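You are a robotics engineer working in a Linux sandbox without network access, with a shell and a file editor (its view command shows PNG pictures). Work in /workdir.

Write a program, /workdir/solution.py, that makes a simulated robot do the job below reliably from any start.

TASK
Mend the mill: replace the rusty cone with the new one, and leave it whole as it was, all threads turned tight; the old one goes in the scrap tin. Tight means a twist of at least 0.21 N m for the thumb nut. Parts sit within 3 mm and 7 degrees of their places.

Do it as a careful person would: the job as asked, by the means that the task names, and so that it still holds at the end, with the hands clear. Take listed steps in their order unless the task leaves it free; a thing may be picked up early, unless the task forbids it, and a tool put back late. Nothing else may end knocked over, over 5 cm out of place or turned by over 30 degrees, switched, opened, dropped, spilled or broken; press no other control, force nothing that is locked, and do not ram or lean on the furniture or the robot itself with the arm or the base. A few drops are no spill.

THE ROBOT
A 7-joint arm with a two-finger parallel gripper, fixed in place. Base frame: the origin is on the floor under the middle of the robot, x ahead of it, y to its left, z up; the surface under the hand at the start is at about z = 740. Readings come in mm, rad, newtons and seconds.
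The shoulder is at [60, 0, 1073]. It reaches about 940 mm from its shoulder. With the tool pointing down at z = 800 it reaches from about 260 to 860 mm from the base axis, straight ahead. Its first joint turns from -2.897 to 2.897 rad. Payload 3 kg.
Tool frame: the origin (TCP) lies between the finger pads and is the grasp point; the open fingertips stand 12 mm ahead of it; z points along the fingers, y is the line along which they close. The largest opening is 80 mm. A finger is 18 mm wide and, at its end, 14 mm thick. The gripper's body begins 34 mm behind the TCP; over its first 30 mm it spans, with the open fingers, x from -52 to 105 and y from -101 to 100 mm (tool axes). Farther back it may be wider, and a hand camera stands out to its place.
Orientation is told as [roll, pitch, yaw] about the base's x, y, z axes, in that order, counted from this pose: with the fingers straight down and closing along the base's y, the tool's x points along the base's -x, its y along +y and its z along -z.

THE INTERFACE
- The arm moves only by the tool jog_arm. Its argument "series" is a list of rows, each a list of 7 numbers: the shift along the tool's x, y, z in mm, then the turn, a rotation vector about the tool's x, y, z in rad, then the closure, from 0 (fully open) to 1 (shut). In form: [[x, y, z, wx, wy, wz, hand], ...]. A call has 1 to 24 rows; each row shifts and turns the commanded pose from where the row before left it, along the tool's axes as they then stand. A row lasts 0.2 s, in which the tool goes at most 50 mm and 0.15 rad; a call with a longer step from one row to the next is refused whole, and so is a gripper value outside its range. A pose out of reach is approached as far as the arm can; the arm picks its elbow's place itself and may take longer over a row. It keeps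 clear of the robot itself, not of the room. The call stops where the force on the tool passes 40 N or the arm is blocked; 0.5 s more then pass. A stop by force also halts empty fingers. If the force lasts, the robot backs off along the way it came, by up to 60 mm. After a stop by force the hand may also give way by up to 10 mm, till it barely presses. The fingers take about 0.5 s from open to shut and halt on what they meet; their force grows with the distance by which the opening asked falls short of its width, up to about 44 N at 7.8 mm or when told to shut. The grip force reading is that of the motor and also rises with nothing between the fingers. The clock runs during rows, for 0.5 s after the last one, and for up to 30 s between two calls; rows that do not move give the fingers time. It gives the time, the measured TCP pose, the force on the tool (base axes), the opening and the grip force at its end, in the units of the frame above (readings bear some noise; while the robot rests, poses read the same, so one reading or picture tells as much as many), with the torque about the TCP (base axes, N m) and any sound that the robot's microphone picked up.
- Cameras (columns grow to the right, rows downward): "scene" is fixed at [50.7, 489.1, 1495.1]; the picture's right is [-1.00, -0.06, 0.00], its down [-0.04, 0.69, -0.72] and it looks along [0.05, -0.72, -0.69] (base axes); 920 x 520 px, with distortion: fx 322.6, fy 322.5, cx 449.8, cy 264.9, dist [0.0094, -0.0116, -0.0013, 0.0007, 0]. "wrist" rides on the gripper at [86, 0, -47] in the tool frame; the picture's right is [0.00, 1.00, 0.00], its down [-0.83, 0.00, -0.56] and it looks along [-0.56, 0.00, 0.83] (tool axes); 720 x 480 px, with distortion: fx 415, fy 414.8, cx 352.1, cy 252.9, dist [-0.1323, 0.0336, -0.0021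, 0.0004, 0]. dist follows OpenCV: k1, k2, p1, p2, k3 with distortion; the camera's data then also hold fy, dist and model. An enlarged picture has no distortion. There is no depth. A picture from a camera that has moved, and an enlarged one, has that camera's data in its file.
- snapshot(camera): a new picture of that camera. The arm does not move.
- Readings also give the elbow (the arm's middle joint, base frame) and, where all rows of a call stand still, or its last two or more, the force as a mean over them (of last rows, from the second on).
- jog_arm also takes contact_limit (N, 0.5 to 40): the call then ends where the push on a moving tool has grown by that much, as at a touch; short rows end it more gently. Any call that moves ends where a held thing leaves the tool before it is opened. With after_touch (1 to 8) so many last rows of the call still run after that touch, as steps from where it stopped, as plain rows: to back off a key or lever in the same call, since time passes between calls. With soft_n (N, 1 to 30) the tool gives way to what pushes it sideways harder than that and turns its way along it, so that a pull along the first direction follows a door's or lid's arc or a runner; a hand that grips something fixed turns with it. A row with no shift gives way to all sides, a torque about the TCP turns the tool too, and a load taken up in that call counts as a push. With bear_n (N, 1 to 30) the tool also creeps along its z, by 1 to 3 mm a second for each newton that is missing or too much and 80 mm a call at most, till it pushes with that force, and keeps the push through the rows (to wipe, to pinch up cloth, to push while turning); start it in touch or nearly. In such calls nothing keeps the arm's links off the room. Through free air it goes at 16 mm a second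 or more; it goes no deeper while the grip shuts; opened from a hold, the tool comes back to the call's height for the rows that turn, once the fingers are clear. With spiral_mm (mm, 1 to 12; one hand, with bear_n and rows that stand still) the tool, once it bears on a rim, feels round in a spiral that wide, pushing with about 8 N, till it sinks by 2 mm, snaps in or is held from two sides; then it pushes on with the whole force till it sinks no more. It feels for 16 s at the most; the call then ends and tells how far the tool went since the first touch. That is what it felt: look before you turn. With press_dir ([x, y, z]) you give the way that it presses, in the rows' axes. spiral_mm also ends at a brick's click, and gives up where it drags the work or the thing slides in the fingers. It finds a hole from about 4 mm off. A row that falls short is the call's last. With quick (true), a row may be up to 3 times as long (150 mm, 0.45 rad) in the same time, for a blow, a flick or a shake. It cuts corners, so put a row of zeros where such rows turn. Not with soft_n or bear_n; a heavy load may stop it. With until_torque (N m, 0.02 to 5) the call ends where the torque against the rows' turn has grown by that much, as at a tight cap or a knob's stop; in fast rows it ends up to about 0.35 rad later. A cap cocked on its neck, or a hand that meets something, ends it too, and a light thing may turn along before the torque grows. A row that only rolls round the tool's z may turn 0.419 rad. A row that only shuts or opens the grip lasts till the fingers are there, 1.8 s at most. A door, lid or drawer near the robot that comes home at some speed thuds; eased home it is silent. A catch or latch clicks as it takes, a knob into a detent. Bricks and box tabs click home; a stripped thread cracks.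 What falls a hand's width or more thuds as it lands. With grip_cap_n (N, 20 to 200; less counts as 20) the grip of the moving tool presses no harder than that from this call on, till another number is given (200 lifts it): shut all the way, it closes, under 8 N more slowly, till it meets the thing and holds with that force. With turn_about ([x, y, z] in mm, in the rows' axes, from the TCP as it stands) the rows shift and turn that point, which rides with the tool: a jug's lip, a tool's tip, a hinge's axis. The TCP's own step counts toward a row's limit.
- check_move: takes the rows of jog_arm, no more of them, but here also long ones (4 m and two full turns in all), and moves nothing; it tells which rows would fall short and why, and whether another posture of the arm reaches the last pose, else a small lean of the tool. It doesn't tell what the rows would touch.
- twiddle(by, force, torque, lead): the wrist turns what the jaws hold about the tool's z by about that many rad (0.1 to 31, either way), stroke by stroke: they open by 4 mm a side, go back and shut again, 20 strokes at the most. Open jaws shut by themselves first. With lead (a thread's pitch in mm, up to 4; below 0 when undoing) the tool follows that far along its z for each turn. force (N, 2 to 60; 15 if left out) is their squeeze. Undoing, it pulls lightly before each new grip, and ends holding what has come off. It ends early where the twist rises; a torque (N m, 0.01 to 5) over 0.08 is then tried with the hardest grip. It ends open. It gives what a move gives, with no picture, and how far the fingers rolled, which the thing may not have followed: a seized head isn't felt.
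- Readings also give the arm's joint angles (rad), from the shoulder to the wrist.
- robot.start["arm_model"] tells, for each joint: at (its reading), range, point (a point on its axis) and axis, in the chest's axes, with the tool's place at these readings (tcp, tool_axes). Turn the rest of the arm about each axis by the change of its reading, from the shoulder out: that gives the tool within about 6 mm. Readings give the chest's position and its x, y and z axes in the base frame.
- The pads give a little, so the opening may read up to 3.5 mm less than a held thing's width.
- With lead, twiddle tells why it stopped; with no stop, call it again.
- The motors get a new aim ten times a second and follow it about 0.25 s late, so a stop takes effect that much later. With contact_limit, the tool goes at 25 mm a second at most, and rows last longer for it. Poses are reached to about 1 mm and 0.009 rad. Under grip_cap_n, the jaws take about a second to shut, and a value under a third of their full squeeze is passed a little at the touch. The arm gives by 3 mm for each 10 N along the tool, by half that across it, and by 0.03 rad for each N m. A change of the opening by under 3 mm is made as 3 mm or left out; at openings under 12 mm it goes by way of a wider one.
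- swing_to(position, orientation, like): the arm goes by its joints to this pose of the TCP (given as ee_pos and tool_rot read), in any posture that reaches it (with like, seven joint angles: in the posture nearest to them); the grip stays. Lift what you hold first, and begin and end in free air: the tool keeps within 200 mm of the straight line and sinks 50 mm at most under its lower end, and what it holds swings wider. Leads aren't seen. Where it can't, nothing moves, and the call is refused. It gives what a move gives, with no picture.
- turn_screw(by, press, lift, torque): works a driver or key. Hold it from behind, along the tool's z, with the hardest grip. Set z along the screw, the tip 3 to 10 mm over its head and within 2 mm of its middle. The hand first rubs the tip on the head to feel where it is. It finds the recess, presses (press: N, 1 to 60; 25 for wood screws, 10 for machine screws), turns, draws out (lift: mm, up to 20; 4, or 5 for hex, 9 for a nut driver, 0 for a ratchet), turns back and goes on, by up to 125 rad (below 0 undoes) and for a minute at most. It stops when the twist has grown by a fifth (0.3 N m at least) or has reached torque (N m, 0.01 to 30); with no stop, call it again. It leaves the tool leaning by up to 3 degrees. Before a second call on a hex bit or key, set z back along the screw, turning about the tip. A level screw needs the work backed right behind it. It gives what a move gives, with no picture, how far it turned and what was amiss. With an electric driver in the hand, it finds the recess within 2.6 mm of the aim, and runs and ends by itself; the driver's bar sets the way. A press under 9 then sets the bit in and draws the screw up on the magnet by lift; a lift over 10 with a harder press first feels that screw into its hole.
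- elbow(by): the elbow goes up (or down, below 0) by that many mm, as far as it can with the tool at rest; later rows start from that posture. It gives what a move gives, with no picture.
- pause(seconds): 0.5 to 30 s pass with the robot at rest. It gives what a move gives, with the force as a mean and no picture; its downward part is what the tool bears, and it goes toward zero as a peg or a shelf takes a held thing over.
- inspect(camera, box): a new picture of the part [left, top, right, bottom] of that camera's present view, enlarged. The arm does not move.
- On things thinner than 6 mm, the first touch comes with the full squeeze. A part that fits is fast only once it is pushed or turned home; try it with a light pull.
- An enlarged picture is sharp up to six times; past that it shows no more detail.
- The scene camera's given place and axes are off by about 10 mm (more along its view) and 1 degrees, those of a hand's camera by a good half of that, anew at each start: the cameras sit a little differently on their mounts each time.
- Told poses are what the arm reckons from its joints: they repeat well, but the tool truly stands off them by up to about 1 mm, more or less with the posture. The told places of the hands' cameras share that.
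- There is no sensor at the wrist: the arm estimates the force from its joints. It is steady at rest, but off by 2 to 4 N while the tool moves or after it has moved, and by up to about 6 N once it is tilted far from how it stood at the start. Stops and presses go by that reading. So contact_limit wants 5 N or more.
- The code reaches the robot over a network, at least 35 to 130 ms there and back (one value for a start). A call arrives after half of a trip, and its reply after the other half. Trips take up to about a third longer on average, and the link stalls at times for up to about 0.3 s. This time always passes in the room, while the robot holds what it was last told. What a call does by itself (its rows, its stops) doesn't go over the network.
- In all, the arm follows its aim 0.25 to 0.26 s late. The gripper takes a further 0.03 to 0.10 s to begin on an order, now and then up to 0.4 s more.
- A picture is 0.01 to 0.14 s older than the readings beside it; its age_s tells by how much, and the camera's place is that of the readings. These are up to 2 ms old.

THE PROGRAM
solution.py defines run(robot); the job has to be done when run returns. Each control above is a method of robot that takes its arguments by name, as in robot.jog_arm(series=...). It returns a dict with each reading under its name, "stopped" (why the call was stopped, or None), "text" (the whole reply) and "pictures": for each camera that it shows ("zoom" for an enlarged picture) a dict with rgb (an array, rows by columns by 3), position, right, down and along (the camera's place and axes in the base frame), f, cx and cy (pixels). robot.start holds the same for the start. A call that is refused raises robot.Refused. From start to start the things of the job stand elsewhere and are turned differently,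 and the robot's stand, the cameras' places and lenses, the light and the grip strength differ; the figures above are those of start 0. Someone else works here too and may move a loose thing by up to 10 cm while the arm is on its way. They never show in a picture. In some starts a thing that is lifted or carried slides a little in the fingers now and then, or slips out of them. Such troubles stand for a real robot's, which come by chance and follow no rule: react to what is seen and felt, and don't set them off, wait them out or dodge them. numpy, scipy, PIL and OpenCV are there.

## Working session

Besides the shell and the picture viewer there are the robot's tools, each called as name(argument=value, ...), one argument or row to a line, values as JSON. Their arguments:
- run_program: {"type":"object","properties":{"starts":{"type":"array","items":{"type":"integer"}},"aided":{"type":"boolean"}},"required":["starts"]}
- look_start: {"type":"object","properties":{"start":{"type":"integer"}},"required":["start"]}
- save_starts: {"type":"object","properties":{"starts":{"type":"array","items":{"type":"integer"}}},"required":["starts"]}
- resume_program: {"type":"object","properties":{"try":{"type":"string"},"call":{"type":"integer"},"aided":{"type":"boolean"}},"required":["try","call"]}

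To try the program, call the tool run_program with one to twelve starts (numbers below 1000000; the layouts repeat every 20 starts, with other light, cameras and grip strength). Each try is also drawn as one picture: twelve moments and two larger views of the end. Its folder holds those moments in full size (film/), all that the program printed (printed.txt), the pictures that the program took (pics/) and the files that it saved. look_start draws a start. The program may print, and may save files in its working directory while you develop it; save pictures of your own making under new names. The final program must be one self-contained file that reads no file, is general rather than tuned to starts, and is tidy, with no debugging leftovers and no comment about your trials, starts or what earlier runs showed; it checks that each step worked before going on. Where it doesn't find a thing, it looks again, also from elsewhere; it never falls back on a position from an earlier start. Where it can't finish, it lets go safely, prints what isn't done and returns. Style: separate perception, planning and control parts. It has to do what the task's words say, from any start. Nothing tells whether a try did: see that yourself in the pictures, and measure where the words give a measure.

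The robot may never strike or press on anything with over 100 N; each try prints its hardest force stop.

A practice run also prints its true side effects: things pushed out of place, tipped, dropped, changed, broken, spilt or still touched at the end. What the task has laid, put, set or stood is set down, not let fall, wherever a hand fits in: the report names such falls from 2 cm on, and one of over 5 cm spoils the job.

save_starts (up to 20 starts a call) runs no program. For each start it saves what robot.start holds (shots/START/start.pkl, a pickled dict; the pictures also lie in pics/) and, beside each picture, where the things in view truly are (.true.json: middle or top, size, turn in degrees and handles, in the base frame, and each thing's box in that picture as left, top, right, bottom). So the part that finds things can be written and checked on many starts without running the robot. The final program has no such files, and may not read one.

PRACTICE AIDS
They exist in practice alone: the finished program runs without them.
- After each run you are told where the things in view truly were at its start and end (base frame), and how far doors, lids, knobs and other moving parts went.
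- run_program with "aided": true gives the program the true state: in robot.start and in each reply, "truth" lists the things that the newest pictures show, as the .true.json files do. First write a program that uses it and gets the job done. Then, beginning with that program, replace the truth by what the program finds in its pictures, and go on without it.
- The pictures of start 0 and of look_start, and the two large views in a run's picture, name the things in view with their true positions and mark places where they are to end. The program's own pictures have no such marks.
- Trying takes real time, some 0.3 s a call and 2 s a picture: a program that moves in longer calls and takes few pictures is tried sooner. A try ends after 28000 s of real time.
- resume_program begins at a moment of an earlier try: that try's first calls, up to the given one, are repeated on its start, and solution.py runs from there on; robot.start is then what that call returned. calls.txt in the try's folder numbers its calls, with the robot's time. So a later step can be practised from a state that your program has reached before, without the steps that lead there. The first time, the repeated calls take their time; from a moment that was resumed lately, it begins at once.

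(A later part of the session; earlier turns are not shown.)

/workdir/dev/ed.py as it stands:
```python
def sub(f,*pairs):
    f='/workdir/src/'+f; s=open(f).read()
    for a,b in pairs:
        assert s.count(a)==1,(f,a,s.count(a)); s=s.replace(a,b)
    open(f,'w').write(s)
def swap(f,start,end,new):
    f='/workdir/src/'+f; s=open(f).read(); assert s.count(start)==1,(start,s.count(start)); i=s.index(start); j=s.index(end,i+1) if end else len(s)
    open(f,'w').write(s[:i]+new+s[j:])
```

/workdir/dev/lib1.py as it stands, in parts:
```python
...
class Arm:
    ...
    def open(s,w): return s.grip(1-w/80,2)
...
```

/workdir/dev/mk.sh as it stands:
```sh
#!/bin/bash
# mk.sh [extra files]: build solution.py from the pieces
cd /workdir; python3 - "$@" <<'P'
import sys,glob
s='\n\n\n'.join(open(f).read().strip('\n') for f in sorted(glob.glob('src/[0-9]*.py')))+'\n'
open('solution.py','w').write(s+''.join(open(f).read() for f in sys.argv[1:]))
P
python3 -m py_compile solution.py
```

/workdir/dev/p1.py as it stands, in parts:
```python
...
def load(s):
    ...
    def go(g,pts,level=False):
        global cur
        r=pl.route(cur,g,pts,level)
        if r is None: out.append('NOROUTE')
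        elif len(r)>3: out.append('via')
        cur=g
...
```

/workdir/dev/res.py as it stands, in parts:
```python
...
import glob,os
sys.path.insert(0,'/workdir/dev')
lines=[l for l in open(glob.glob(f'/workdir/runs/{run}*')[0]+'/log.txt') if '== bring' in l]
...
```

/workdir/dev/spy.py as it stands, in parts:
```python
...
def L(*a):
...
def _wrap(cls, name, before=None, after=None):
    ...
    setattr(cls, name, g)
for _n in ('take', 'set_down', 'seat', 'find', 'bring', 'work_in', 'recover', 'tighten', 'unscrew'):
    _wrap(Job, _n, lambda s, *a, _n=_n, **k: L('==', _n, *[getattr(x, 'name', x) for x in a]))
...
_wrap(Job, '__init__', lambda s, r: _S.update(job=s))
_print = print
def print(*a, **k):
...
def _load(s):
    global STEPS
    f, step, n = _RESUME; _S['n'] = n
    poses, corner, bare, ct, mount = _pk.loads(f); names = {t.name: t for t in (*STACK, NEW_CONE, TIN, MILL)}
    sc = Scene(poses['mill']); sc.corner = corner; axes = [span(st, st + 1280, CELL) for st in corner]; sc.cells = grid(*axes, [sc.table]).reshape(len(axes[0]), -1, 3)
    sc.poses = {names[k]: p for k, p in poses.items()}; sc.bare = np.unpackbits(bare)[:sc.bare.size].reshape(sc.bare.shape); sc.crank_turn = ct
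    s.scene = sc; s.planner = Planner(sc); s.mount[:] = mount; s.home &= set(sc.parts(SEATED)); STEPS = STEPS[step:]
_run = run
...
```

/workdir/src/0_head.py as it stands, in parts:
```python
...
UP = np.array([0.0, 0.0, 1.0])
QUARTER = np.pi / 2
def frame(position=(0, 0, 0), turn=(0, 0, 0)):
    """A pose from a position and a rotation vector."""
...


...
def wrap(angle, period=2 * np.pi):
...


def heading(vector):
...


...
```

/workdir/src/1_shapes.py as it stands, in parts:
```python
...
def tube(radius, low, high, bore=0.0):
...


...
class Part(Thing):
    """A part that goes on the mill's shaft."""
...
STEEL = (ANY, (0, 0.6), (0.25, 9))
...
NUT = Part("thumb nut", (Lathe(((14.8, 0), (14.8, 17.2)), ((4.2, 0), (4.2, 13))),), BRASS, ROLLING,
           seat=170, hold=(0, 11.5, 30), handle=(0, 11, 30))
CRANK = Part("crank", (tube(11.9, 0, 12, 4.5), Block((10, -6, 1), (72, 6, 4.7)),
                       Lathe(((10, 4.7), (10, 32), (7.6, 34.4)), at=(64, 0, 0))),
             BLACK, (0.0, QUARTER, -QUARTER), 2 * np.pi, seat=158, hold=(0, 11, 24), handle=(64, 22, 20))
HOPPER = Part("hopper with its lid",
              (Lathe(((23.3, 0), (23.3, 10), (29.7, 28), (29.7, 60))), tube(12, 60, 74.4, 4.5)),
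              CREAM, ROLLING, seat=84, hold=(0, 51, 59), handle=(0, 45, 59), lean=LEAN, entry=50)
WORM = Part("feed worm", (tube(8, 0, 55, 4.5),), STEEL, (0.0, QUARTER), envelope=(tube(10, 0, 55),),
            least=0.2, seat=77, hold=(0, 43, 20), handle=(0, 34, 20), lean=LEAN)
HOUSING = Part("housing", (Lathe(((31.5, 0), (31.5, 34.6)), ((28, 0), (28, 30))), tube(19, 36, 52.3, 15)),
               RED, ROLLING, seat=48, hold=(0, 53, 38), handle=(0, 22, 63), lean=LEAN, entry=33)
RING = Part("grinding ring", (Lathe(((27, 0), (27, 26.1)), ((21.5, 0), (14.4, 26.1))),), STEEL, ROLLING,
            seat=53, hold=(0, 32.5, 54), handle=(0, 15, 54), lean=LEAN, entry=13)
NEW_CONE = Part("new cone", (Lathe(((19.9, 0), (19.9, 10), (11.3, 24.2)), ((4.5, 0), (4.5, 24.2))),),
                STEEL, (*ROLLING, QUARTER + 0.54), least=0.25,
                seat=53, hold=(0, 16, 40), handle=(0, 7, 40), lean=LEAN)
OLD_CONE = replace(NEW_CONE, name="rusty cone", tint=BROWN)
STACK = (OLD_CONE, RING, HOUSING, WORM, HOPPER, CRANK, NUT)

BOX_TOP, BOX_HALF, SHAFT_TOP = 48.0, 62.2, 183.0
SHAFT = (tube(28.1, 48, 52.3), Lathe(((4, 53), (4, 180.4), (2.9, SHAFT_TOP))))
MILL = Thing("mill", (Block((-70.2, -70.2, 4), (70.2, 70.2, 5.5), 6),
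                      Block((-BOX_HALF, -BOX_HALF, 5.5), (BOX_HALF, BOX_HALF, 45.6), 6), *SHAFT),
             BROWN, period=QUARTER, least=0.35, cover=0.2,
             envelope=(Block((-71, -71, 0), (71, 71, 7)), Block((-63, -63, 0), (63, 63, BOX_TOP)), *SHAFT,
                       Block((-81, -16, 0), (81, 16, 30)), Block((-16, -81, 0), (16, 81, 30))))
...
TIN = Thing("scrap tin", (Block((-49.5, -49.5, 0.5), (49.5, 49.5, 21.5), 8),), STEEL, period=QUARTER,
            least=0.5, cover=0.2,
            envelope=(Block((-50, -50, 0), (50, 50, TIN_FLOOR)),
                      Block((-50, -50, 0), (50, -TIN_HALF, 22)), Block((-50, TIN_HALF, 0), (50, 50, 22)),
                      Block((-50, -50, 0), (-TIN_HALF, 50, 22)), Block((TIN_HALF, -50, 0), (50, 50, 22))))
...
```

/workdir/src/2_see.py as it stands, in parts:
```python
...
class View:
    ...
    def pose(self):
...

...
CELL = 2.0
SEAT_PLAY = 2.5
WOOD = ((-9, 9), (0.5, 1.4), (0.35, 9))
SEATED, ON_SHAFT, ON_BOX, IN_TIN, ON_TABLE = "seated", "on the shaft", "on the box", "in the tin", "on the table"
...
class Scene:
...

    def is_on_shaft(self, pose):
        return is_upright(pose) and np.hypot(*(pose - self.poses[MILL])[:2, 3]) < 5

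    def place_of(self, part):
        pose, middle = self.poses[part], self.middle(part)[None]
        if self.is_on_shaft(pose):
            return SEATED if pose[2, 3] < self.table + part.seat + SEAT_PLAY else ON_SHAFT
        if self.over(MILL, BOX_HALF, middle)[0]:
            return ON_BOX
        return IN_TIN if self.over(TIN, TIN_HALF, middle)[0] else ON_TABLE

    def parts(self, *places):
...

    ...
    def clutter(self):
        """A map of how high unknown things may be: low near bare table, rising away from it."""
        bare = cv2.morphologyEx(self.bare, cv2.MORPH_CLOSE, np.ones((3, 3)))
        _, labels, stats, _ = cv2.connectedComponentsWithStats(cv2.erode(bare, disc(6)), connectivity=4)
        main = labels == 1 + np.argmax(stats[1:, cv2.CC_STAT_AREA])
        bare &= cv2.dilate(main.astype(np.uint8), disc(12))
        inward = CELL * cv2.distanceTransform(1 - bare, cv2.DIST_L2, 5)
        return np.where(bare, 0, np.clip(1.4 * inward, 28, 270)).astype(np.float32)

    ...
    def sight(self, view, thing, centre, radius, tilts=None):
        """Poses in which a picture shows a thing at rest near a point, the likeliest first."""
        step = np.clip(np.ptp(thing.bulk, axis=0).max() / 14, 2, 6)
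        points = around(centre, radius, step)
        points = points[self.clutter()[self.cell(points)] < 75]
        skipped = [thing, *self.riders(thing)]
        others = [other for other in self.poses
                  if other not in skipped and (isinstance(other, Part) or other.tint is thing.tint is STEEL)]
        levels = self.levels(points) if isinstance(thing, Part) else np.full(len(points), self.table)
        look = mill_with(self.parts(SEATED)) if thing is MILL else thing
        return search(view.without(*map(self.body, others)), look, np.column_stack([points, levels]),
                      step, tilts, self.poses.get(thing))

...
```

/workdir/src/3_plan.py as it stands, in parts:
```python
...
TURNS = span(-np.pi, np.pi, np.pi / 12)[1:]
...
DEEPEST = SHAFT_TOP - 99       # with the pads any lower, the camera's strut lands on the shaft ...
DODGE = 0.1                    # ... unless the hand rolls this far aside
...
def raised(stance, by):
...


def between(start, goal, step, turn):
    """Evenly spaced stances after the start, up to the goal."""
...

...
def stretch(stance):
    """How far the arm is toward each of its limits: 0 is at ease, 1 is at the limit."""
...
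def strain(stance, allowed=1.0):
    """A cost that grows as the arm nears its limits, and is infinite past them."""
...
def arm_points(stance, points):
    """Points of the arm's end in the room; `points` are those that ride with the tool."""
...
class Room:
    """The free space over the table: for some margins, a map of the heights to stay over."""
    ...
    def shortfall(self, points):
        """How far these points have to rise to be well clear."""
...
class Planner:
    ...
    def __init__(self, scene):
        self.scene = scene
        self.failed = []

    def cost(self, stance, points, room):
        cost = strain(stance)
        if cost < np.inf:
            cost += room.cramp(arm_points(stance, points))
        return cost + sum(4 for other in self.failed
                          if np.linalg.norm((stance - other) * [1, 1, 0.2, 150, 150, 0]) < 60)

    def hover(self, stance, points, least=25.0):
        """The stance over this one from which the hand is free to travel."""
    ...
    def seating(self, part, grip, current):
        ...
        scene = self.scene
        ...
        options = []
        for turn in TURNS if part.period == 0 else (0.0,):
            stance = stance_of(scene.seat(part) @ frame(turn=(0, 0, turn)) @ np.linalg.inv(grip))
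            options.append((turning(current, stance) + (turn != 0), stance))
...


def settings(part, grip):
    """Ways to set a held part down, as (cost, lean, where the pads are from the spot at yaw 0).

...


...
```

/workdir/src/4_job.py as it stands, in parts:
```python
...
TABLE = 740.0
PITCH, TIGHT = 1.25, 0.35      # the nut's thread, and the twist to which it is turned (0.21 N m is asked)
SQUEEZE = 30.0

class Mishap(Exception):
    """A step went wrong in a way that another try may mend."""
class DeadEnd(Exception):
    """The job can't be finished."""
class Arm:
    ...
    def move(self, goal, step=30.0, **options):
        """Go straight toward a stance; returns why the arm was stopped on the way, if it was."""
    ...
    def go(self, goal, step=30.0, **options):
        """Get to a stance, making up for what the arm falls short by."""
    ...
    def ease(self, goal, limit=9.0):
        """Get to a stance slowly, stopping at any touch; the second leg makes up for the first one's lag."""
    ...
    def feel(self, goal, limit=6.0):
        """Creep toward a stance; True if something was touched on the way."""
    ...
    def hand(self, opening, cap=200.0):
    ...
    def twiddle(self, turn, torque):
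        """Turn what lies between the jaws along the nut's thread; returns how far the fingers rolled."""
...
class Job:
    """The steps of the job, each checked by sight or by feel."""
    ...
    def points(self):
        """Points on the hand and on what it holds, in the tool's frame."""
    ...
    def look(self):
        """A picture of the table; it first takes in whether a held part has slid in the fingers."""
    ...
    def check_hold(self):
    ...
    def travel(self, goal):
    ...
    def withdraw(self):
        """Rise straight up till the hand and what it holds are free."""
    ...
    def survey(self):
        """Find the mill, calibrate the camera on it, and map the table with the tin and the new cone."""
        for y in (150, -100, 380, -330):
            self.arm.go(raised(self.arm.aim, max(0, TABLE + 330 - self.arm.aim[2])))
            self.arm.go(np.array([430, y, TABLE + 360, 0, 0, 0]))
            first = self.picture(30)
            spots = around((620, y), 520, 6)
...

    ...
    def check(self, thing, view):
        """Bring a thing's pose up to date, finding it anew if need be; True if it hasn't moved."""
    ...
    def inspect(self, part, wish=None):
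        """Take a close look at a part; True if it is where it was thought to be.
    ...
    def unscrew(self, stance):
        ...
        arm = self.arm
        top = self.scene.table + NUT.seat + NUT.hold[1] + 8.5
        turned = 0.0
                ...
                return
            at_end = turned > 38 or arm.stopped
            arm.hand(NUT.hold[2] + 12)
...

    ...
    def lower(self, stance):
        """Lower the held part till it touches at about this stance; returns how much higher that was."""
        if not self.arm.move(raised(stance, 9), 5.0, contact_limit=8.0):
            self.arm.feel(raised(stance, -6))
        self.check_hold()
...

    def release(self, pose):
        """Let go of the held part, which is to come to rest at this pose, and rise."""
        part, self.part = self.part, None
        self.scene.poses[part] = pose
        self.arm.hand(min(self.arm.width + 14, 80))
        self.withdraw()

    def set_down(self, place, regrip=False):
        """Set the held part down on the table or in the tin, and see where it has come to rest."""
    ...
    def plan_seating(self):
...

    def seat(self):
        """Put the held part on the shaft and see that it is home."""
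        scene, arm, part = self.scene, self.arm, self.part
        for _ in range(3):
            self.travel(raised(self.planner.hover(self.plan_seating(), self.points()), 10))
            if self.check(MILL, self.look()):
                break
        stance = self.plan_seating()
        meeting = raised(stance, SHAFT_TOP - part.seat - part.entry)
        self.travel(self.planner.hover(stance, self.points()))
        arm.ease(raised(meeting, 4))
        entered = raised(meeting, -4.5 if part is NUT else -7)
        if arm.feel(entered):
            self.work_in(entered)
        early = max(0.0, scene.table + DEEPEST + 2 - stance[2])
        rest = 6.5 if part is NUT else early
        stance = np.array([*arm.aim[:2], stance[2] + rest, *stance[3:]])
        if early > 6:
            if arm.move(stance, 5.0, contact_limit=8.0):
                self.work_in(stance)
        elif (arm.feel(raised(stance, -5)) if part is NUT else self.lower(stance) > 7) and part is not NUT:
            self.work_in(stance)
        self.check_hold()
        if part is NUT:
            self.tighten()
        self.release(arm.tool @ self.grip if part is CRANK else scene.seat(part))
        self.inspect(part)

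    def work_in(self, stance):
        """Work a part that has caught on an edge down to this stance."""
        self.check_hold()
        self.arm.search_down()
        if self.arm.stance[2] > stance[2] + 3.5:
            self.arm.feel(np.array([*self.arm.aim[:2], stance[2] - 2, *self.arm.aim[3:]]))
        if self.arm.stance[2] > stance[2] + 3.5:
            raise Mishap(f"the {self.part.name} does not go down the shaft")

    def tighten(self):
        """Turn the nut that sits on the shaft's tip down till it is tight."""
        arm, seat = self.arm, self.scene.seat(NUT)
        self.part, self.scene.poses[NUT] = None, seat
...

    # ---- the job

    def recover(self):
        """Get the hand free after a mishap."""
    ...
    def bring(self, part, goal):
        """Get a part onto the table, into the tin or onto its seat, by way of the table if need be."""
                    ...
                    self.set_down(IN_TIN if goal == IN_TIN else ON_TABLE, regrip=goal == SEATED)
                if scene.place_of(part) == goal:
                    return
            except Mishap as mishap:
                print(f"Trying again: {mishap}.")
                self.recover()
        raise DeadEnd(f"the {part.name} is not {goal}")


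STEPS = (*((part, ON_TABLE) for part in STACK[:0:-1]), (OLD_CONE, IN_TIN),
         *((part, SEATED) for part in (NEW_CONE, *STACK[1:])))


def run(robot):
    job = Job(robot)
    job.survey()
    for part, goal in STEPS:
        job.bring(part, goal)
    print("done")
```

View /workdir/start0/pics/000_scene.png

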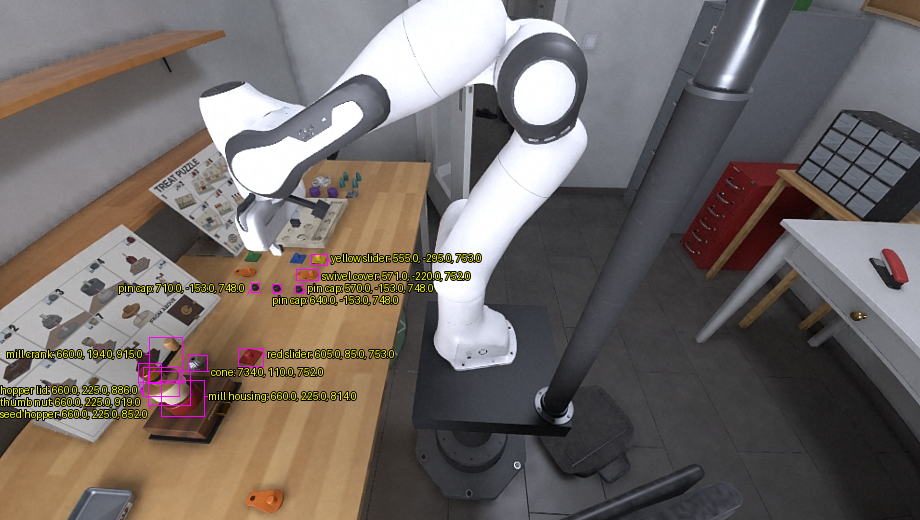

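```bash
cd /workdir; cat > /tmp/e1.py <<'EOF'
import sys; sys.path.insert(0,'/workdir/dev')
from ed import *
sub('1_shapes.py',
('''WORM = Part("feed worm", (tube(8, 0, 55, 4.5),), STEEL, (0.0, QUARTER), envelope=(tube(10, 0, 55),),
            least=0.2, seat=77''','''WORM = Part("feed worm", (tube(10, 4, 48), tube(8, 48, 55, 4.5)), STEEL, (0.0, QUARTER),
            envelope=(tube(10, 0, 55),), least=0.28, seat=77'''),
('''STACK = (OLD_CONE, RING, HOUSING, WORM, HOPPER, CRANK, NUT)
''','''STACK = (OLD_CONE, RING, HOUSING, WORM, HOPPER, CRANK, NUT)
MENDED = (NEW_CONE, *STACK[1:])
'''))
sub('2_see.py',
('''        step = np.clip(np.ptp(thing.bulk, axis=0).max() / 14, 2, 6)
''','''        step = np.clip(np.ptp(thing.bulk, axis=0).max() / 14, 2, max(2, min(radius / 12, 6)))
'''),
('''SEAT_PLAY = 2.5
''','''SEAT_PLAY, CRANK_PLAY = 2.5, np.radians(5)
'''),
('''            return SEATED if pose[2, 3] < self.table + part.seat + SEAT_PLAY else ON_SHAFT
''','''            askew = part is CRANK and abs(self.crank_error()) > CRANK_PLAY
            return SEATED if pose[2, 3] < self.table + part.seat + SEAT_PLAY and not askew else ON_SHAFT
'''),
('''    def is_on_shaft(self, pose):
''','''    def crank_error(self):
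        return wrap(heading(self.poses[CRANK][:, 0]) - heading(self.seat(CRANK)[:, 0]))

    def is_on_shaft(self, pose):
'''),
('''        main = labels == 1 + np.argmax(stats[1:, cv2.CC_STAT_AREA])
''','''        main = labels == 1 + np.argmax([*stats[1:, cv2.CC_STAT_AREA], 0])
'''))
sub('3_plan.py',
('''        self.failed = []
''','''        self.failed = []
        self.crank_lead = 0.0      # the crank is put on this far ahead, as tightening the nut drags it back
'''),
('''        for turn in TURNS if part.period == 0 else (0.0,):
''','''        for turn in (self.crank_lead,) if part is CRANK else TURNS:
'''),
('''def settings(part, grip):
''','''def next_step(scene):
    """The part to move next and the place for it, or None when the mill is mended."""
    mounted = [part for part in (OLD_CONE, *MENDED) if part in scene.parts(SEATED, ON_SHAFT)]
    if OLD_CONE in mounted[:-1]:
        return mounted[-1], ON_TABLE
    if OLD_CONE not in scene.parts(IN_TIN):
        return OLD_CONE, IN_TIN
    for index, part in enumerate(MENDED):
        if part not in scene.parts(SEATED):
            return (mounted[-1], ON_TABLE) if set(mounted) & set(MENDED[index + 1:]) else (part, SEATED)
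    return None


def settings(part, grip):
'''))
swap('4_job.py','    def seat(self):','    def work_in','''    def seat(self):
        """Put the held part on the shaft and see that it is home."""
        part = self.part
        stance = self.start_on_shaft()
        if part is NUT:
            self.screw_on(stance)
        else:
            self.slide_on(stance)
        self.inspect(part)

    def start_on_shaft(self):
        """Get the held part's bore over the shaft's tip; returns the stance in which it would be home."""
        arm, part = self.arm, self.part
        for _ in range(3):
            self.travel(raised(self.planner.hover(self.plan_seating(), self.points()), 10))
            if self.check(MILL, self.look()):
                break
        stance = self.plan_seating()
        meeting = raised(stance, SHAFT_TOP - part.seat - part.entry)
        self.travel(self.planner.hover(stance, self.points()))
        arm.ease(raised(meeting, 4))
        entered = raised(meeting, -4.5 if part is NUT else -7)
        if arm.feel(entered):
            self.work_in(entered)
        return np.array([*arm.aim[:2], *stance[2:]])

    def slide_on(self, stance):
        """Lead the held part down the shaft to its seat and let go of it."""
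        scene, arm, part = self.scene, self.arm, self.part
        if stance[2] < scene.table + DEEPEST:
            clear = np.array([*stance[:2], scene.table + DEEPEST + 2, *stance[3:]])
            if arm.move(clear, 5.0, contact_limit=8.0):
                self.work_in(clear)
            stance = np.array([*arm.aim[:2], *stance[2:5], DODGE])
            arm.move(np.array([*arm.aim[:5], DODGE]), contact_limit=14.0)
            self.lower(stance)
        elif self.lower(stance) > 7:
            self.work_in(stance)
        if part is WORM or (part is not CRANK and abs(arm.stance[2] - stance[2]) < 3):
            self.home.add(part)    # the worm's foot can't be seen, but the hopper seats only if the worm is home
        self.release(arm.tool @ self.grip if part is CRANK else scene.seat(part))

''')
swap('4_job.py','    def tighten(self):','    # ---- the job','''    def screw_on(self, stance):
        """Set the held nut on its thread and turn it down till it is tight."""
        arm, seat = self.arm, self.scene.seat(NUT)
        arm.feel(raised(stance, 1.5))
        self.check_hold()
        self.part, self.scene.poses[NUT] = None, frame(THREAD * UP) @ seat
        height = seat[2, 3] + NUT.hold[1]
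        for _ in range(5):
            arm.hand(NUT.hold[2] + 12)
            arm.ease(np.array([*seat[:2, 3], np.clip(arm.stance[2], height, height + THREAD - 1), arm.stance[3], 0, 0]))
            arm.twiddle(31, TIGHT)
            if "torque asked" in arm.stopped:
                self.scene.poses[NUT] = seat
                self.open_and_rise()
                return
        raise Mishap("the thumb nut does not get tight")

''')
swap('4_job.py','STEPS = (',None,'')
sub('4_job.py',
('''PITCH, TIGHT = 1.25, 0.35      # the nut's thread, and the twist to which it is turned (0.21 N m is asked)
''','''PITCH, THREAD = 1.25, 7.5      # the pitch and the length of the nut's thread
TIGHT = 0.35                   # the twist to which the nut is turned, in N m; 0.21 is asked
'''),
('NUT.hold[1] + 8.5','NUT.hold[1] + THREAD + 1'),
('turned > 38 or','turned > 2 * np.pi * THREAD / PITCH or'),
('''        """Let go of the held part, which is to come to rest at this pose, and rise."""
        part, self.part = self.part, None
        self.scene.poses[part] = pose
        self.arm.hand(min(self.arm.width + 14, 80))
        self.withdraw()
''','''        """Let go of the held part, which is to come to rest at this pose."""
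        part, self.part = self.part, None
        self.scene.poses[part] = pose
        self.open_and_rise()

    def open_and_rise(self):
        self.arm.hand(min(self.arm.width + 14, 80))
        self.withdraw()
'''),
('''        if self.arm.stance[2] > stance[2] + 3.5:
            raise Mishap(f"the {self.part.name} does not''','''        if self.arm.stance[2] > stance[2] + 3.5:
            self.for_mill = False
            raise Mishap(f"the {self.part.name} does not'''),
('''        if not self.arm.move(raised(stance, 9), 5.0, contact_limit=8.0):
''','''        if not self.arm.move(raised(stance, 9), 5.0, contact_limit=8.0):
'''),
('''            self.arm.go(raised(self.arm.aim, max(0, TABLE + 330 - self.arm.aim[2])))
            self.arm.go(np.array([430, y, TABLE + 360, 0, 0, 0]))
''','''            self.arm.move(raised(self.arm.aim, max(0, TABLE + 330 - self.arm.aim[2])))
            self.arm.move(np.array([430, y, TABLE + 360, 0, 0, 0]))
'''),
('''                if scene.place_of(part) == goal:
                    return
''','''                if part in scene.parts(goal):
                    return
'''),
('''        raise DeadEnd(f"the {part.name} is not {goal}")
''','''        raise DeadEnd(f"the {part.name} is not {goal}")

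    def review(self):
        """Look the finished work over; True if nothing is amiss."""
        try:
            for part in (OLD_CONE, CRANK):
                self.inspect(part)
        except Mishap:
            self.recover()
        if self.scene.place_of(CRANK) == ON_SHAFT:
            self.planner.crank_lead -= np.clip(self.scene.crank_error(), -0.1, 0.1)
        return next_step(self.scene) is None

    def mend(self):
        for _ in range(4 * len(STACK)):
            self.bring(*next_step(self.scene))
            if next_step(self.scene) is None and self.review():
                return
        raise DeadEnd("the parts do not stay on their seats")

    def let_go(self):
        """Leave what the hand holds on the table, or else on whatever lies under it."""
        self.recover()
        try:
            if self.part:
                self.set_down(ON_TABLE)
        except (Mishap, DeadEnd):
            self.recover()
        if self.part:
            self.arm.move(raised(self.arm.aim, self.scene.table - self.arm.aim[2]), 5.0, contact_limit=8.0)
            self.scene.poses[self.part], self.part = self.arm.tool @ self.grip, None
            self.recover()

    def undone(self):
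        if self.scene is None:
            return ["everything"]
        goals = ((OLD_CONE, IN_TIN), *((part, SEATED) for part in MENDED))
        return [f"the {part.name} is not {goal}" for part, goal in goals if part not in self.scene.parts(goal)]


def run(robot):
    job = Job(robot)
    try:
        job.survey()
        job.mend()
        print("The mill is mended and the rusty cone is in the scrap tin.")
    except (DeadEnd, Mishap, robot.Refused) as trouble:
        if job.scene:
            job.let_go()
        print(f"Stopped: {trouble}. Not done: {'; '.join(job.undone())}.")
'''))
EOF
python3 /tmp/e1.py
python3 - <<'EOF'
s=open('/workdir/dev/spy.py').read()
s=s.replace("'recover', 'tighten', 'unscrew')","'recover', 'screw_on', 'unscrew', 'review')")
s=s.replace("    global STEPS\n","").replace("; STEPS = STEPS[step:]","; s.home |= set(home) if False else set()").replace("; s.home |= set(home) if False else set()","")
s=s.replace("s.home &= set(sc.parts(SEATED))","s.home = set(sc.parts(SEATED)) - {CRANK}")
s=s.replace("_print = print","""_wrap(Job, 'lower', after=lambda s, r, st: L('  lower', s.part.name, '%.1f' % r))
_wrap(Job, 'review', after=lambda s, r: L('  crank error %.1f' % np.degrees(s.scene.crank_error())))
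_print = print""")
open('/workdir/dev/spy.py','w').write(s)
EOF
dev/mk.sh dev/spy.py; cd dev; python3 p1.py 4
```

```text
4 True 104 thum[0.3/0.0 s0.0>0.6/0.0 s0.3] cran[-1.6/0.0 s0.0>-1.6/0.0 s0.2] hopp[-1.0/0.7 s0.0>-1.2/0.7 s0.0] feed[-1.0/0.7 s0.0>-1.4/0.7 s0.0] hous[-1.5/0.7 s0.0>-1.2/0.7 s0.0] grin[-1.5/0.7 s0.0>-1.1/0.7 s0.0] rust[-1.5/0.7 s0.0>-1.8/0.7 s0.6] NOROUTE new *[-0.8/0.0 s0.1>-0.6/0.0 s1.0] new [2.3/0.7 s0.7>1.9/0.7 s0.0] grin[2.3/0.7 s0.2>1.9/0.7 s0.0] hous[2.0/0.7 s0.0>1.6/0.7 s0.0] feed[-1.4/0.7 s0.0>-1.0/0.7 s0.0] hopp[-1.2/0.7 s0.0>-1.0/0.7 s0.0] cran[-1.6/0.0 s0.2>-1.6/-0.0 s0.0] thum[-1.3/0.0 s0.3>-1.5/-0.0 s0.0]
```

```bash
cd /workdir/dev; sed -i "s/if r is None: out.append('NOROUTE')/if r is None: out.append('NOROUTE'); pickle.dump((cur,g,pts,level,{t.name:p for t,p in sc.poses.items()}),open('\/tmp\/nr.pkl','wb'))/" p1.py; python3 p1.py 4 >/dev/null; cat > /tmp/d.py <<'EOF'
import sys; sys.path.insert(0,'/workdir/dev')
from p1 import *
cur,g,pts,level,poses=pickle.load(open('/tmp/nr.pkl','rb')); sc=load(4); names={t.name:t for t in (*STACK,NEW_CONE,TIN,MILL)}; sc.poses={names[k]:p for k,p in poses.items()}
print(cur,g,level,stretch(cur),stretch(g)); room=Room(sc)
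for st in between(cur,g,30,0.2): print(st,stretch(st),room.shortfall(arm_points(st,pts)))
EOF
python3 /tmp/d.py
```

```text
[710.27 -21.06 776.08  -0.79   0.     0.  ] [400.24  24.45 776.08  -0.52   0.     0.  ] True [0.   0.   0.15 0.   0.   0.  ] [0.   1.03 1.16 0.   0.   0.  ]
[682.09 -16.93 776.08  -0.76   0.     0.  ] [0.   0.   0.26 0.   0.   0.  ] 0.0
[653.9  -12.79 776.08  -0.74   0.     0.  ] [0.   0.   0.36 0.   0.   0.  ] 15.0
[625.72  -8.65 776.08  -0.71   0.     0.  ] [0.   0.   0.46 0.   0.   0.  ] 21.70263671875
[597.53  -4.51 776.08  -0.69   0.     0.  ] [0.   0.   0.55 0.   0.   0.  ] 21.70263671875
[569.35  -0.38 776.08  -0.67   0.     0.  ] [0.   0.   0.64 0.   0.   0.  ] 18.351318359375
[541.16   3.76 776.08  -0.64   0.     0.  ] [0.   0.   0.73 0.   0.   0.  ] 42.0
[512.98   7.9  776.08  -0.62   0.     0.  ] [0.   0.   0.82 0.   0.   0.  ] 42.0
[484.79  12.04 776.08  -0.59   0.     0.  ] [0.   0.13 0.9  0.   0.   0.  ] 40.5
[456.61  16.17 776.08  -0.57   0.     0.  ] [0.   0.43 0.99 0.   0.   0.  ] 0.0
[428.42  20.31 776.08  -0.55   0.     0.  ] [0.   0.73 1.07 0.   0.   0.  ] 0.0
[400.24  24.45 776.08  -0.52   0.     0.  ] [0.   1.03 1.16 0.   0.   0.  ] 0.0
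```

```bash
cd /workdir; python3 - <<'EOF'
import sys; sys.path.insert(0,'/workdir/dev')
from ed import *
sub('3_plan.py',('''        cost = strain(stance)
''','''        cost = max(strain(stance), strain(raised(stance, 40)))
'''))
EOF
dev/mk.sh dev/spy.py; cat > dev/sum.sh <<'EOF'
#!/bin/bash
# sum.sh RUN : the notable lines of each try
for d in /workdir/runs/$1_*; do echo "--- $(basename $d)"; grep -E 'PRINT|== (find|work_in)|crank error|Error|cpu|False|check_move' $d/log.txt | cut -c1-${2:-170} | head -${3:-14}; done
EOF
chmod +x dev/sum.sh
```

```text
(no output)
```

run_program(
  starts=[1,4,5,7,8,9],
  aided=true,
)

```text
start 1: the program ran to its end; ended at 1039 s after 450 calls; force stops 0; side effects: none; picture: runs/027_start1/film.png
truly, at the start (base frame, mm): cone middle [783.0, 230.0, 752.0], turned 35.0 degrees; mill housing middle [660.0, 225.0, 814.0], turned -90.0 degrees; seed hopper middle [660.0, 225.0, 852.0], turned -90.0 degrees; hopper lid middle [660.0, 225.0, 886.0], turned -90.0 degrees; mill crank middle [660.0, 194.0, 915.0], turned -90.0 degrees; thumb nut middle [660.0, 225.0, 919.0], turned -90.0 degrees; scrap tin top [669.0, 493.0, 744.0], turned -83.0 degrees; swivel cover middle [425.0, 385.0, 752.0], turned -92.0 degrees
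truly, at the end (base frame, mm): mill housing middle [660.0, 225.0, 814.0], turned -90.0 degrees; seed hopper middle [660.0, 224.0, 852.0], turned -91.0 degrees; hopper lid middle [660.0, 225.0, 886.0], turned -91.0 degrees; mill crank middle [658.0, 195.0, 915.0], turned -95.0 degrees; thumb nut middle [660.0, 225.0, 919.0], turned 52.0 degrees; rusty cone middle [670.0, 494.0, 756.0], turned -89.0 degrees; scrap tin top [669.0, 493.0, 744.0], turned -83.0 degrees; poppy mill middle [655.0, 225.0, 832.0], turned -90.0 degrees; red slider middle [605.0, 85.0, 753.0], turned -100.0 degrees; mill leaflet middle [937.0, 147.0, 873.0], turned -90.0 degrees; scrap tin middle [669.0, 493.0, 751.0], turned -83.0 degrees; swivel cover middle [425.0, 385.0, 752.0], turned -92.0 degrees
Trying again: the fingers missed the grinding ring.
The mill is mended and the rusty cone is in the scrap tin.

start 4: the program ran to its end; ended at 3697 s after 1278 calls; force stops 0; side effects: poppymill lid on the floor; picture: runs/027_start4/film.png
truly, at the start (base frame, mm): cone middle [710.0, -20.0, 752.0], turned -101.0 degrees; mill housing middle [660.0, 125.0, 814.0], turned -90.0 degrees; seed hopper middle [660.0, 125.0, 852.0], turned -90.0 degrees; hopper lid middle [660.0, 125.0, 886.0], turned -90.0 degrees; mill crank middle [660.0, 94.0, 915.0], turned -90.0 degrees; thumb nut middle [660.0, 125.0, 919.0], turned -90.0 degrees; scrap tin top [720.0, 369.0, 744.0], turned -122.0 degrees; red slider middle [605.0, -15.0, 753.0], turned -100.0 degrees; poppy mill middle [655.0, 125.0, 832.0], turned -90.0 degrees
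truly, at the end (base frame, mm): mill housing middle [659.0, 124.0, 814.0], turned -89.0 degrees; feed worm middle [659.0, 125.0, 845.0], turned -89.0 degrees; seed hopper middle [659.0, 124.0, 852.0], turned -88.0 degrees; mill crank middle [658.0, 94.0, 897.0], turned -92.0 degrees; thumb nut middle [580.0, 325.0, 749.0], turned 144.0 degrees; rusty cone middle [721.0, 370.0, 756.0], turned -104.0 degrees; scrap tin top [720.0, 369.0, 744.0], turned -122.0 degrees; scrap tin middle [720.0, 369.0, 751.0], turned -122.0 degrees; poppy mill middle [654.0, 125.0, 832.0], turned -89.0 degrees; swivel cover middle [425.0, 285.0, 752.0], turned -92.0 degrees; red slider middle [605.0, -15.0, 753.0], turned -100.0 degrees
Trying again: the hopper with its lid does not go down the shaft.
Trying again: the hand has no room to take the crank.
Trying again: the hand has no room to take the crank.
Trying again: the hand has no room to take the crank.
Trying again: the hand has no room to take the crank.
Trying again: the hand has no room to take the crank.
Trying again: the hand has no room to take the crank.
Trying again: the hand has no room to take the crank.
Trying again: the hand has no room to take the crank.
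Stopped: the crank is not seated. Not done: the crank is not seated; the thumb nut is not seated.

start 5: the program ran to its end; ended at 1471 s after 791 calls; force stops 0; side effects: none; picture: runs/027_start5/film.png
truly, at the start (base frame, mm): cone middle [710.0, 81.0, 752.0], turned -7.0 degrees; mill housing middle [660.0, 225.0, 814.0], turned -90.0 degrees; seed hopper middle [660.0, 225.0, 852.0], turned -90.0 degrees; hopper lid middle [660.0, 225.0, 886.0], turned -90.0 degrees; mill crank middle [660.0, 194.0, 915.0], turned -90.0 degrees; thumb nut middle [660.0, 225.0, 919.0], turned -90.0 degrees; scrap tin top [854.0, 392.0, 744.0], turned -94.0 degrees; swivel cover middle [425.0, 385.0, 752.0], turned -92.0 degrees
truly, at the end (base frame, mm): cone middle [710.0, 81.0, 752.0], turned -7.0 degrees; grinding ring middle [661.0, 226.0, 806.0], turned -90.0 degrees; mill housing middle [660.0, 226.0, 814.0], turned -90.0 degrees; feed worm middle [514.0, 275.0, 750.0], turned -134.0 degrees; seed hopper middle [501.0, 165.0, 768.0], turned -90.0 degrees; hopper lid middle [501.0, 164.0, 802.0], turned -91.0 degrees; mill crank middle [681.0, -53.0, 757.0], turned -92.0 degrees; thumb nut middle [560.0, 404.0, 749.0], turned -50.0 degrees; scrap tin top [854.0, 392.0, 744.0], turned -94.0 degrees; poppy mill middle [655.0, 225.0, 832.0], turned -90.0 degrees; swivel cover middle [425.0, 385.0, 752.0], turned -92.0 degrees; red slider middle [605.0, 85.0, 753.0], turned -100.0 degrees; scrap tin middle [854.0, 392.0, 751.0], turned -94.0 degrees; mill leaflet middle [878.0, 34.0, 873.0], turned -89.0 degrees
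Trying again: the arm was stopped in row 5: the held thing left the tool; the commanded pose is now the measured one.
Trying again: the feed worm was never where it had been seen.
Trying again: the hand has no room to take the feed worm.
Trying again: the hand has no room to take the feed worm.
Trying again: the hand has no room to take the feed worm.
Trying again: the hand has no room to take the feed worm.
Trying again: the hand has no room to take the feed worm.
Trying again: the feed worm was never where it had been seen.
Trying again: the feed worm was never where it had been seen.
Stopped: the feed worm is not on the table. Not done: the rusty cone is not in the tin; the new cone is not seated; the feed worm is not seated; the hopper with its lid is not seated; the crank is not seated; the thumb nut is not seated.

start 7: the program ran to its end; ended at 1040 s after 426 calls; force stops 0; side effects: none; picture: runs/027_start7/film.png
truly, at the start (base frame, mm): cone middle [752.0, -90.0, 752.0], turned 110.0 degrees; mill housing middle [710.0, 125.0, 814.0], turned -90.0 degrees; seed hopper middle [710.0, 125.0, 852.0], turned -90.0 degrees; hopper lid middle [710.0, 125.0, 886.0], turned -90.0 degrees; mill crank middle [710.0, 94.0, 915.0], turned -90.0 degrees; thumb nut middle [710.0, 125.0, 919.0], turned -90.0 degrees; scrap tin top [769.0, 294.0, 744.0], turned -91.0 degrees
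truly, at the end (base frame, mm): mill housing middle [710.0, 125.0, 814.0], turned -90.0 degrees; seed hopper middle [710.0, 125.0, 852.0], turned -88.0 degrees; hopper lid middle [710.0, 126.0, 886.0], turned -92.0 degrees; mill crank middle [709.0, 95.0, 915.0], turned -94.0 degrees; thumb nut middle [710.0, 125.0, 919.0], turned -139.0 degrees; rusty cone middle [773.0, 293.0, 756.0], turned -105.0 degrees; scrap tin top [769.0, 294.0, 744.0], turned -91.0 degrees; poppy mill middle [705.0, 125.0, 832.0], turned -90.0 degrees; red slider middle [655.0, -15.0, 753.0], turned -100.0 degrees; mill leaflet middle [981.0, 57.0, 873.0], turned -90.0 degrees; scrap tin middle [769.0, 294.0, 751.0], turned -91.0 degrees; swivel cover middle [475.0, 285.0, 752.0], turned -92.0 degrees
Trying again: the arm was stopped in row 13: the held thing left the tool; the commanded pose is now the measured one.
The mill is mended and the rusty cone is in the scrap tin.

start 8: the program ran to its end; ended at 1820 s after 607 calls; force stops 0; side effects: none; picture: runs/027_start8/film.png
truly, at the start (base frame, mm): cone middle [677.0, 92.0, 752.0], turned -28.0 degrees; mill housing middle [660.0, 225.0, 814.0], turned -90.0 degrees; seed hopper middle [660.0, 225.0, 852.0], turned -90.0 degrees; hopper lid middle [660.0, 225.0, 886.0], turned -90.0 degrees; mill crank middle [660.0, 194.0, 915.0], turned -90.0 degrees; thumb nut middle [660.0, 225.0, 919.0], turned -90.0 degrees; scrap tin top [709.0, 448.0, 744.0], turned -127.0 degrees; pin cap middle [570.0, -153.0, 748.0], turned -90.0 degrees; red slider middle [605.0, 85.0, 753.0], turned -100.0 degrees; pin cap middle [640.0, -153.0, 748.0], turned -90.0 degrees; swivel cover middle [571.0, -220.0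, 752.0], turned -90.0 degrees
truly, at the end (base frame, mm): mill housing middle [659.0, 225.0, 814.0], turned -93.0 degrees; seed hopper middle [659.0, 225.0, 852.0], turned -89.0 degrees; hopper lid middle [660.0, 225.0, 886.0], turned -90.0 degrees; mill crank middle [658.0, 195.0, 915.0], turned -94.0 degrees; thumb nut middle [660.0, 225.0, 919.0], turned -74.0 degrees; rusty cone middle [711.0, 448.0, 756.0], turned -103.0 degrees; scrap tin top [709.0, 448.0, 744.0], turned -127.0 degrees; poppy mill middle [655.0, 225.0, 832.0], turned -89.0 degrees; red slider middle [605.0, 85.0, 753.0], turned -100.0 degrees; mill leaflet middle [873.0, 142.0, 873.0], turned -96.0 degrees; scrap tin middle [709.0, 448.0, 751.0], turned -127.0 degrees; swivel cover middle [425.0, 385.0, 752.0], turned -92.0 degrees
Trying again: the hand has no room to take the crank.
Trying again: the hand has no room to take the crank.
Trying again: the hand has no room to take the crank.
The mill is mended and the rusty cone is in the scrap tin.

start 9: the program ran to its end; ended at 1032 s after 410 calls; force stops 0; side effects: none; picture: runs/027_start9/film.png
truly, at the start (base frame, mm): cone middle [667.0, -39.0, 752.0], turned -141.0 degrees; mill housing middle [660.0, 225.0, 814.0], turned -90.0 degrees; seed hopper middle [660.0, 225.0, 852.0], turned -90.0 degrees; hopper lid middle [660.0, 225.0, 886.0], turned -90.0 degrees; mill crank middle [660.0, 194.0, 915.0], turned -90.0 degrees; thumb nut middle [660.0, 225.0, 919.0], turned -90.0 degrees; scrap tin top [665.0, 452.0, 744.0], turned -114.0 degrees; pin cap middle [570.0, -153.0, 748.0], turned -90.0 degrees; swivel cover middle [571.0, -220.0, 752.0], turned -90.0 degrees
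truly, at the end (base frame, mm): mill housing middle [660.0, 226.0, 814.0], turned -91.0 degrees; seed hopper middle [661.0, 226.0, 852.0], turned -91.0 degrees; hopper lid middle [660.0, 226.0, 886.0], turned -91.0 degrees; mill crank middle [658.0, 195.0, 915.0], turned -94.0 degrees; thumb nut middle [660.0, 225.0, 919.0], turned -54.0 degrees; rusty cone middle [666.0, 453.0, 756.0], turned -106.0 degrees; scrap tin top [665.0, 452.0, 744.0], turned -114.0 degrees; poppy mill middle [655.0, 225.0, 832.0], turned -90.0 degrees; red slider middle [605.0, 85.0, 753.0], turned -100.0 degrees; mill leaflet middle [953.0, 152.0, 873.0], turned -90.0 degrees; scrap tin middle [665.0, 452.0, 751.0], turned -114.0 degrees
The mill is mended and the rusty cone is in the scrap tin.
```

```bash
cd /workdir; dev/sum.sh 027 170 16
```

```text
--- 027_start1
 607.0 #261 PRINT Trying again: the fingers missed the grinding ring.
 613.5 #267   confirm grinding ring False pic 48 [400.3 246.4 740. ] sup -0.00 on the table err [-43.7  27.4   0. ] tilt 0/0 yaw -107.0/74
 613.5 #267 == find grinding ring
1038.4 #450   crank error -3.1
1038.4 #450 PRINT The mill is mended and the rusty cone is in the scrap tin.
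1038.4 #450 cpu 125.1914557
--- 027_start4
 805.1 #363 == work_in [659.3 124.2 875.7  -0.8   0.7  -0. ]
 810.0 #365 PRINT Trying again: the hopper with its lid does not go down the shaft.
 902.6 #425 == work_in [660.  125.2 909.7  -1.4  -0.    0. ]
 918.7 #431   confirm crank False pic 71 [659.2 125.7 878.4] sup 0.32 seated err [ 1.5  0.9 -1.3] tilt 6/1 yaw -92.0/-89
 918.7 #431 == find crank
 936.7 #437   confirm crank False pic 73 [660.2 124.8 898.4] sup 0.12 seated err [ 1.1 -2.9 12. ] tilt 6/11 yaw -92.0/-92
 955.1 #443   confirm crank False pic 75 [617.1  51.7 800.2] sup 0.08 on the box err [ -9.  -27.  -96.8] tilt 6/90 yaw -92.0/-3
 963.6 #446   confirm crank False pic 76 [703.4  66.9 752.2] sup 0.07 on the table err [  16.5  -47.5 -144.8] tilt 6/90 yaw -92.0/-174
 970.7 #450   confirm crank False pic 77 [660.2 124.8 898.4] sup 0.15 seated err [ 0.6 -2.5 13.4] tilt 6/9 yaw -92.0/-93
 998.3 #459   confirm crank False pic 80 [686.3 182.2 752.2] sup 0.01 on the table err [  -2.6  105.3 -144.8] tilt 6/90 yaw -92.0/180
1005.8 #462   confirm crank False pic 81 [706.1 182.6 752.2] sup 0.16 on the table err [  19.1  108.9 -144.8] tilt 6/90 yaw -92.0/174
1033.2 #469   confirm crank False pic 83 [731.1 156.7 800.2] sup 0.04 on the box err [ 58.6  30.5 -96.8] tilt 6/90 yaw -92.0/-86
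1036.2 #472   confirm crank False pic 84 [732.   65.8 800.2] sup -0.03 on the box err [ 55.6   2.  -96.8] tilt 6/90 yaw -92.0/93
1061.2 #478 == find crank
1088.5 #484   confirm crank False pic 88 [747.8 318.4 756.2] sup 0.23 in the tin err [  93.1  259.6 -140.8] tilt 6/90 yaw -92.0/56
1096.3 #487   confirm crank False pic 89 [660.2 124.8 898.4] sup 0.04 seated err [ 2.6  0.4 19.4] tilt 6/2 yaw -92.0/-89
--- 027_start5
 375.3 #116 PRINT Trying again: the arm was stopped in row 5: the held thing left the tool; the commanded pose is now the measured one.
 379.7 #119 == find feed worm
 394.5 #129   confirm feed worm False pic 26 [548.3 296.8 749.9] sup -0.05 on the table err [16.7  0.6 -0.1] tilt 90/90 yaw -134.0/-40
 423.2 #147   confirm feed worm False pic 32 [599.4 246.6 749.9] sup 0.19 on the box err [85.3 -0.9 -0.1] tilt 90/90 yaw -134.0/-180
 423.2 #147 == find feed worm
 436.5 #154 PRINT Trying again: the feed worm was never where it had been seen.
 445.9 #159   confirm feed worm False pic 35 [533.7 256.5 749.9] sup 0.15 on the table err [-0.1  0.6 -0.1] tilt 90/90 yaw -134.0/-134
 445.9 #159 == find feed worm
 485.0 #184   confirm feed worm False pic 43 [645.3 289.1 749.9] sup 0.09 on the table err [103.8  14.2  -0.1] tilt 90/90 yaw -134.0/-90
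 498.5 #193   confirm feed worm False pic 46 [599.6 246.8 749.9] sup 0.43 on the box err [86.7 -0.7 -0.1] tilt 90/90 yaw -134.0/178
 506.5 #199   confirm feed worm False pic 48 [214.9 175.2 749.9] sup -0.01 on the table err [-294.2 -126.9   -0.1] tilt 90/90 yaw -134.0/10
 520.8 #208   confirm feed worm False pic 51 [486.4 294.3 749.9] sup 0.24 on the table err [-5.8  2.5 -0.1] tilt 90/90 yaw -134.0/52
 520.8 #208 == find feed worm
 558.4 #233   confirm feed worm False pic 59 [647.8 269.3 797.9] sup 0.01 on the box err [106.3  -5.6  47.9] tilt 90/90 yaw -134.0/-90
 575.3 #245   confirm feed worm False pic 63 [600.3 246.4 749.9] sup 0.43 on the box err [86.6 -1.1 -0.1] tilt 90/90 yaw -134.0/179
 587.0 #254   confirm feed worm False pic 66 [192.3 162.4 749.9] sup 0.05 on the table err [-316.5  -85.6   -0.1] tilt 90/90 yaw -134.0/169 OLD
--- 027_start7
 357.4 #94 PRINT Trying again: the arm was stopped in row 13: the held thing left the tool; the commanded pose is now the measured one.
 362.1 #97 == find hopper with its lid
 840.8 #404 == work_in [711.3 122.7 927.3  -1.3   0.    0. ]
1040.3 #426   crank error -3.7
1040.3 #426 PRINT The mill is mended and the rusty cone is in the scrap tin.
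1040.3 #426 cpu 122.369293629
--- 027_start8
 757.8 #359 == work_in [659.5 226.9 927.5  -1.4   0.    0. ]
 978.1 #407   confirm crank False pic 68 [659.7 225.7 897.9] sup 0.36 seated err [ 1.2 -2.  -3.7] tilt 0/6 yaw -94.0/-91
 978.1 #407 == find crank
 999.6 #414   crank error -122.9
1220.3 #443 == find crank
1248.5 #452   confirm crank False pic 76 [646.2 300.8 799.8] sup 0.28 on the box err [  17.1   90.6 -112.2] tilt 8/90 yaw -89.0/-0
1258.8 #456   confirm crank False pic 77 [726.6 205.8 799.8] sup 0.03 on the box err [  48.9   43.4 -112.2] tilt 8/90 yaw -89.0/91
1281.9 #462   confirm crank False pic 79 [654.2 425.8 751.8] sup 0.17 on the table err [  11.3  201.8 -160.2] tilt 8/90 yaw -89.0/-32
1290.2 #465 PRINT Trying again: the hand has no room to take the crank.
1298.2 #467 == find crank
1313.3 #473   confirm crank False pic 82 [731.8 395.6 751.8] sup 0.28 on the table err [ 102.9  219.4 -160.2] tilt 8/90 yaw -89.0/57
1318.8 #476 PRINT Trying again: the hand has no room to take the crank.
1327.5 #478 == find crank
1341.5 #484   confirm crank False pic 85 [732.7 279.  799.8] sup 0.02 on the box err [  52.8   56.8 -112.2] tilt 8/90 yaw -89.0/-96
1372.0 #495   confirm crank False pic 88 [647.8 452.3 755.8] sup 0.13 in the tin err [  19.6  274.9 -156.2] tilt 8/90 yaw -89.0/55
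1406.5 #504   confirm crank False pic 91 [719.9 301.4 799.8] sup 0.10 on the box err [  29.4   90.5 -112.2] tilt 8/90 yaw -89.0/-178
--- 027_start9
 570.6 #223 == work_in [661.  226.2 932.2   2.1   0.7  -0. ]
 835.5 #388 == work_in [661.7 224.6 929.   -0.8  -0.    0. ]
1031.6 #410   crank error -3.7
1031.6 #410 PRINT The mill is mended and the rusty cone is in the scrap tin.
1031.6 #410 cpu 105.54086722000001
```

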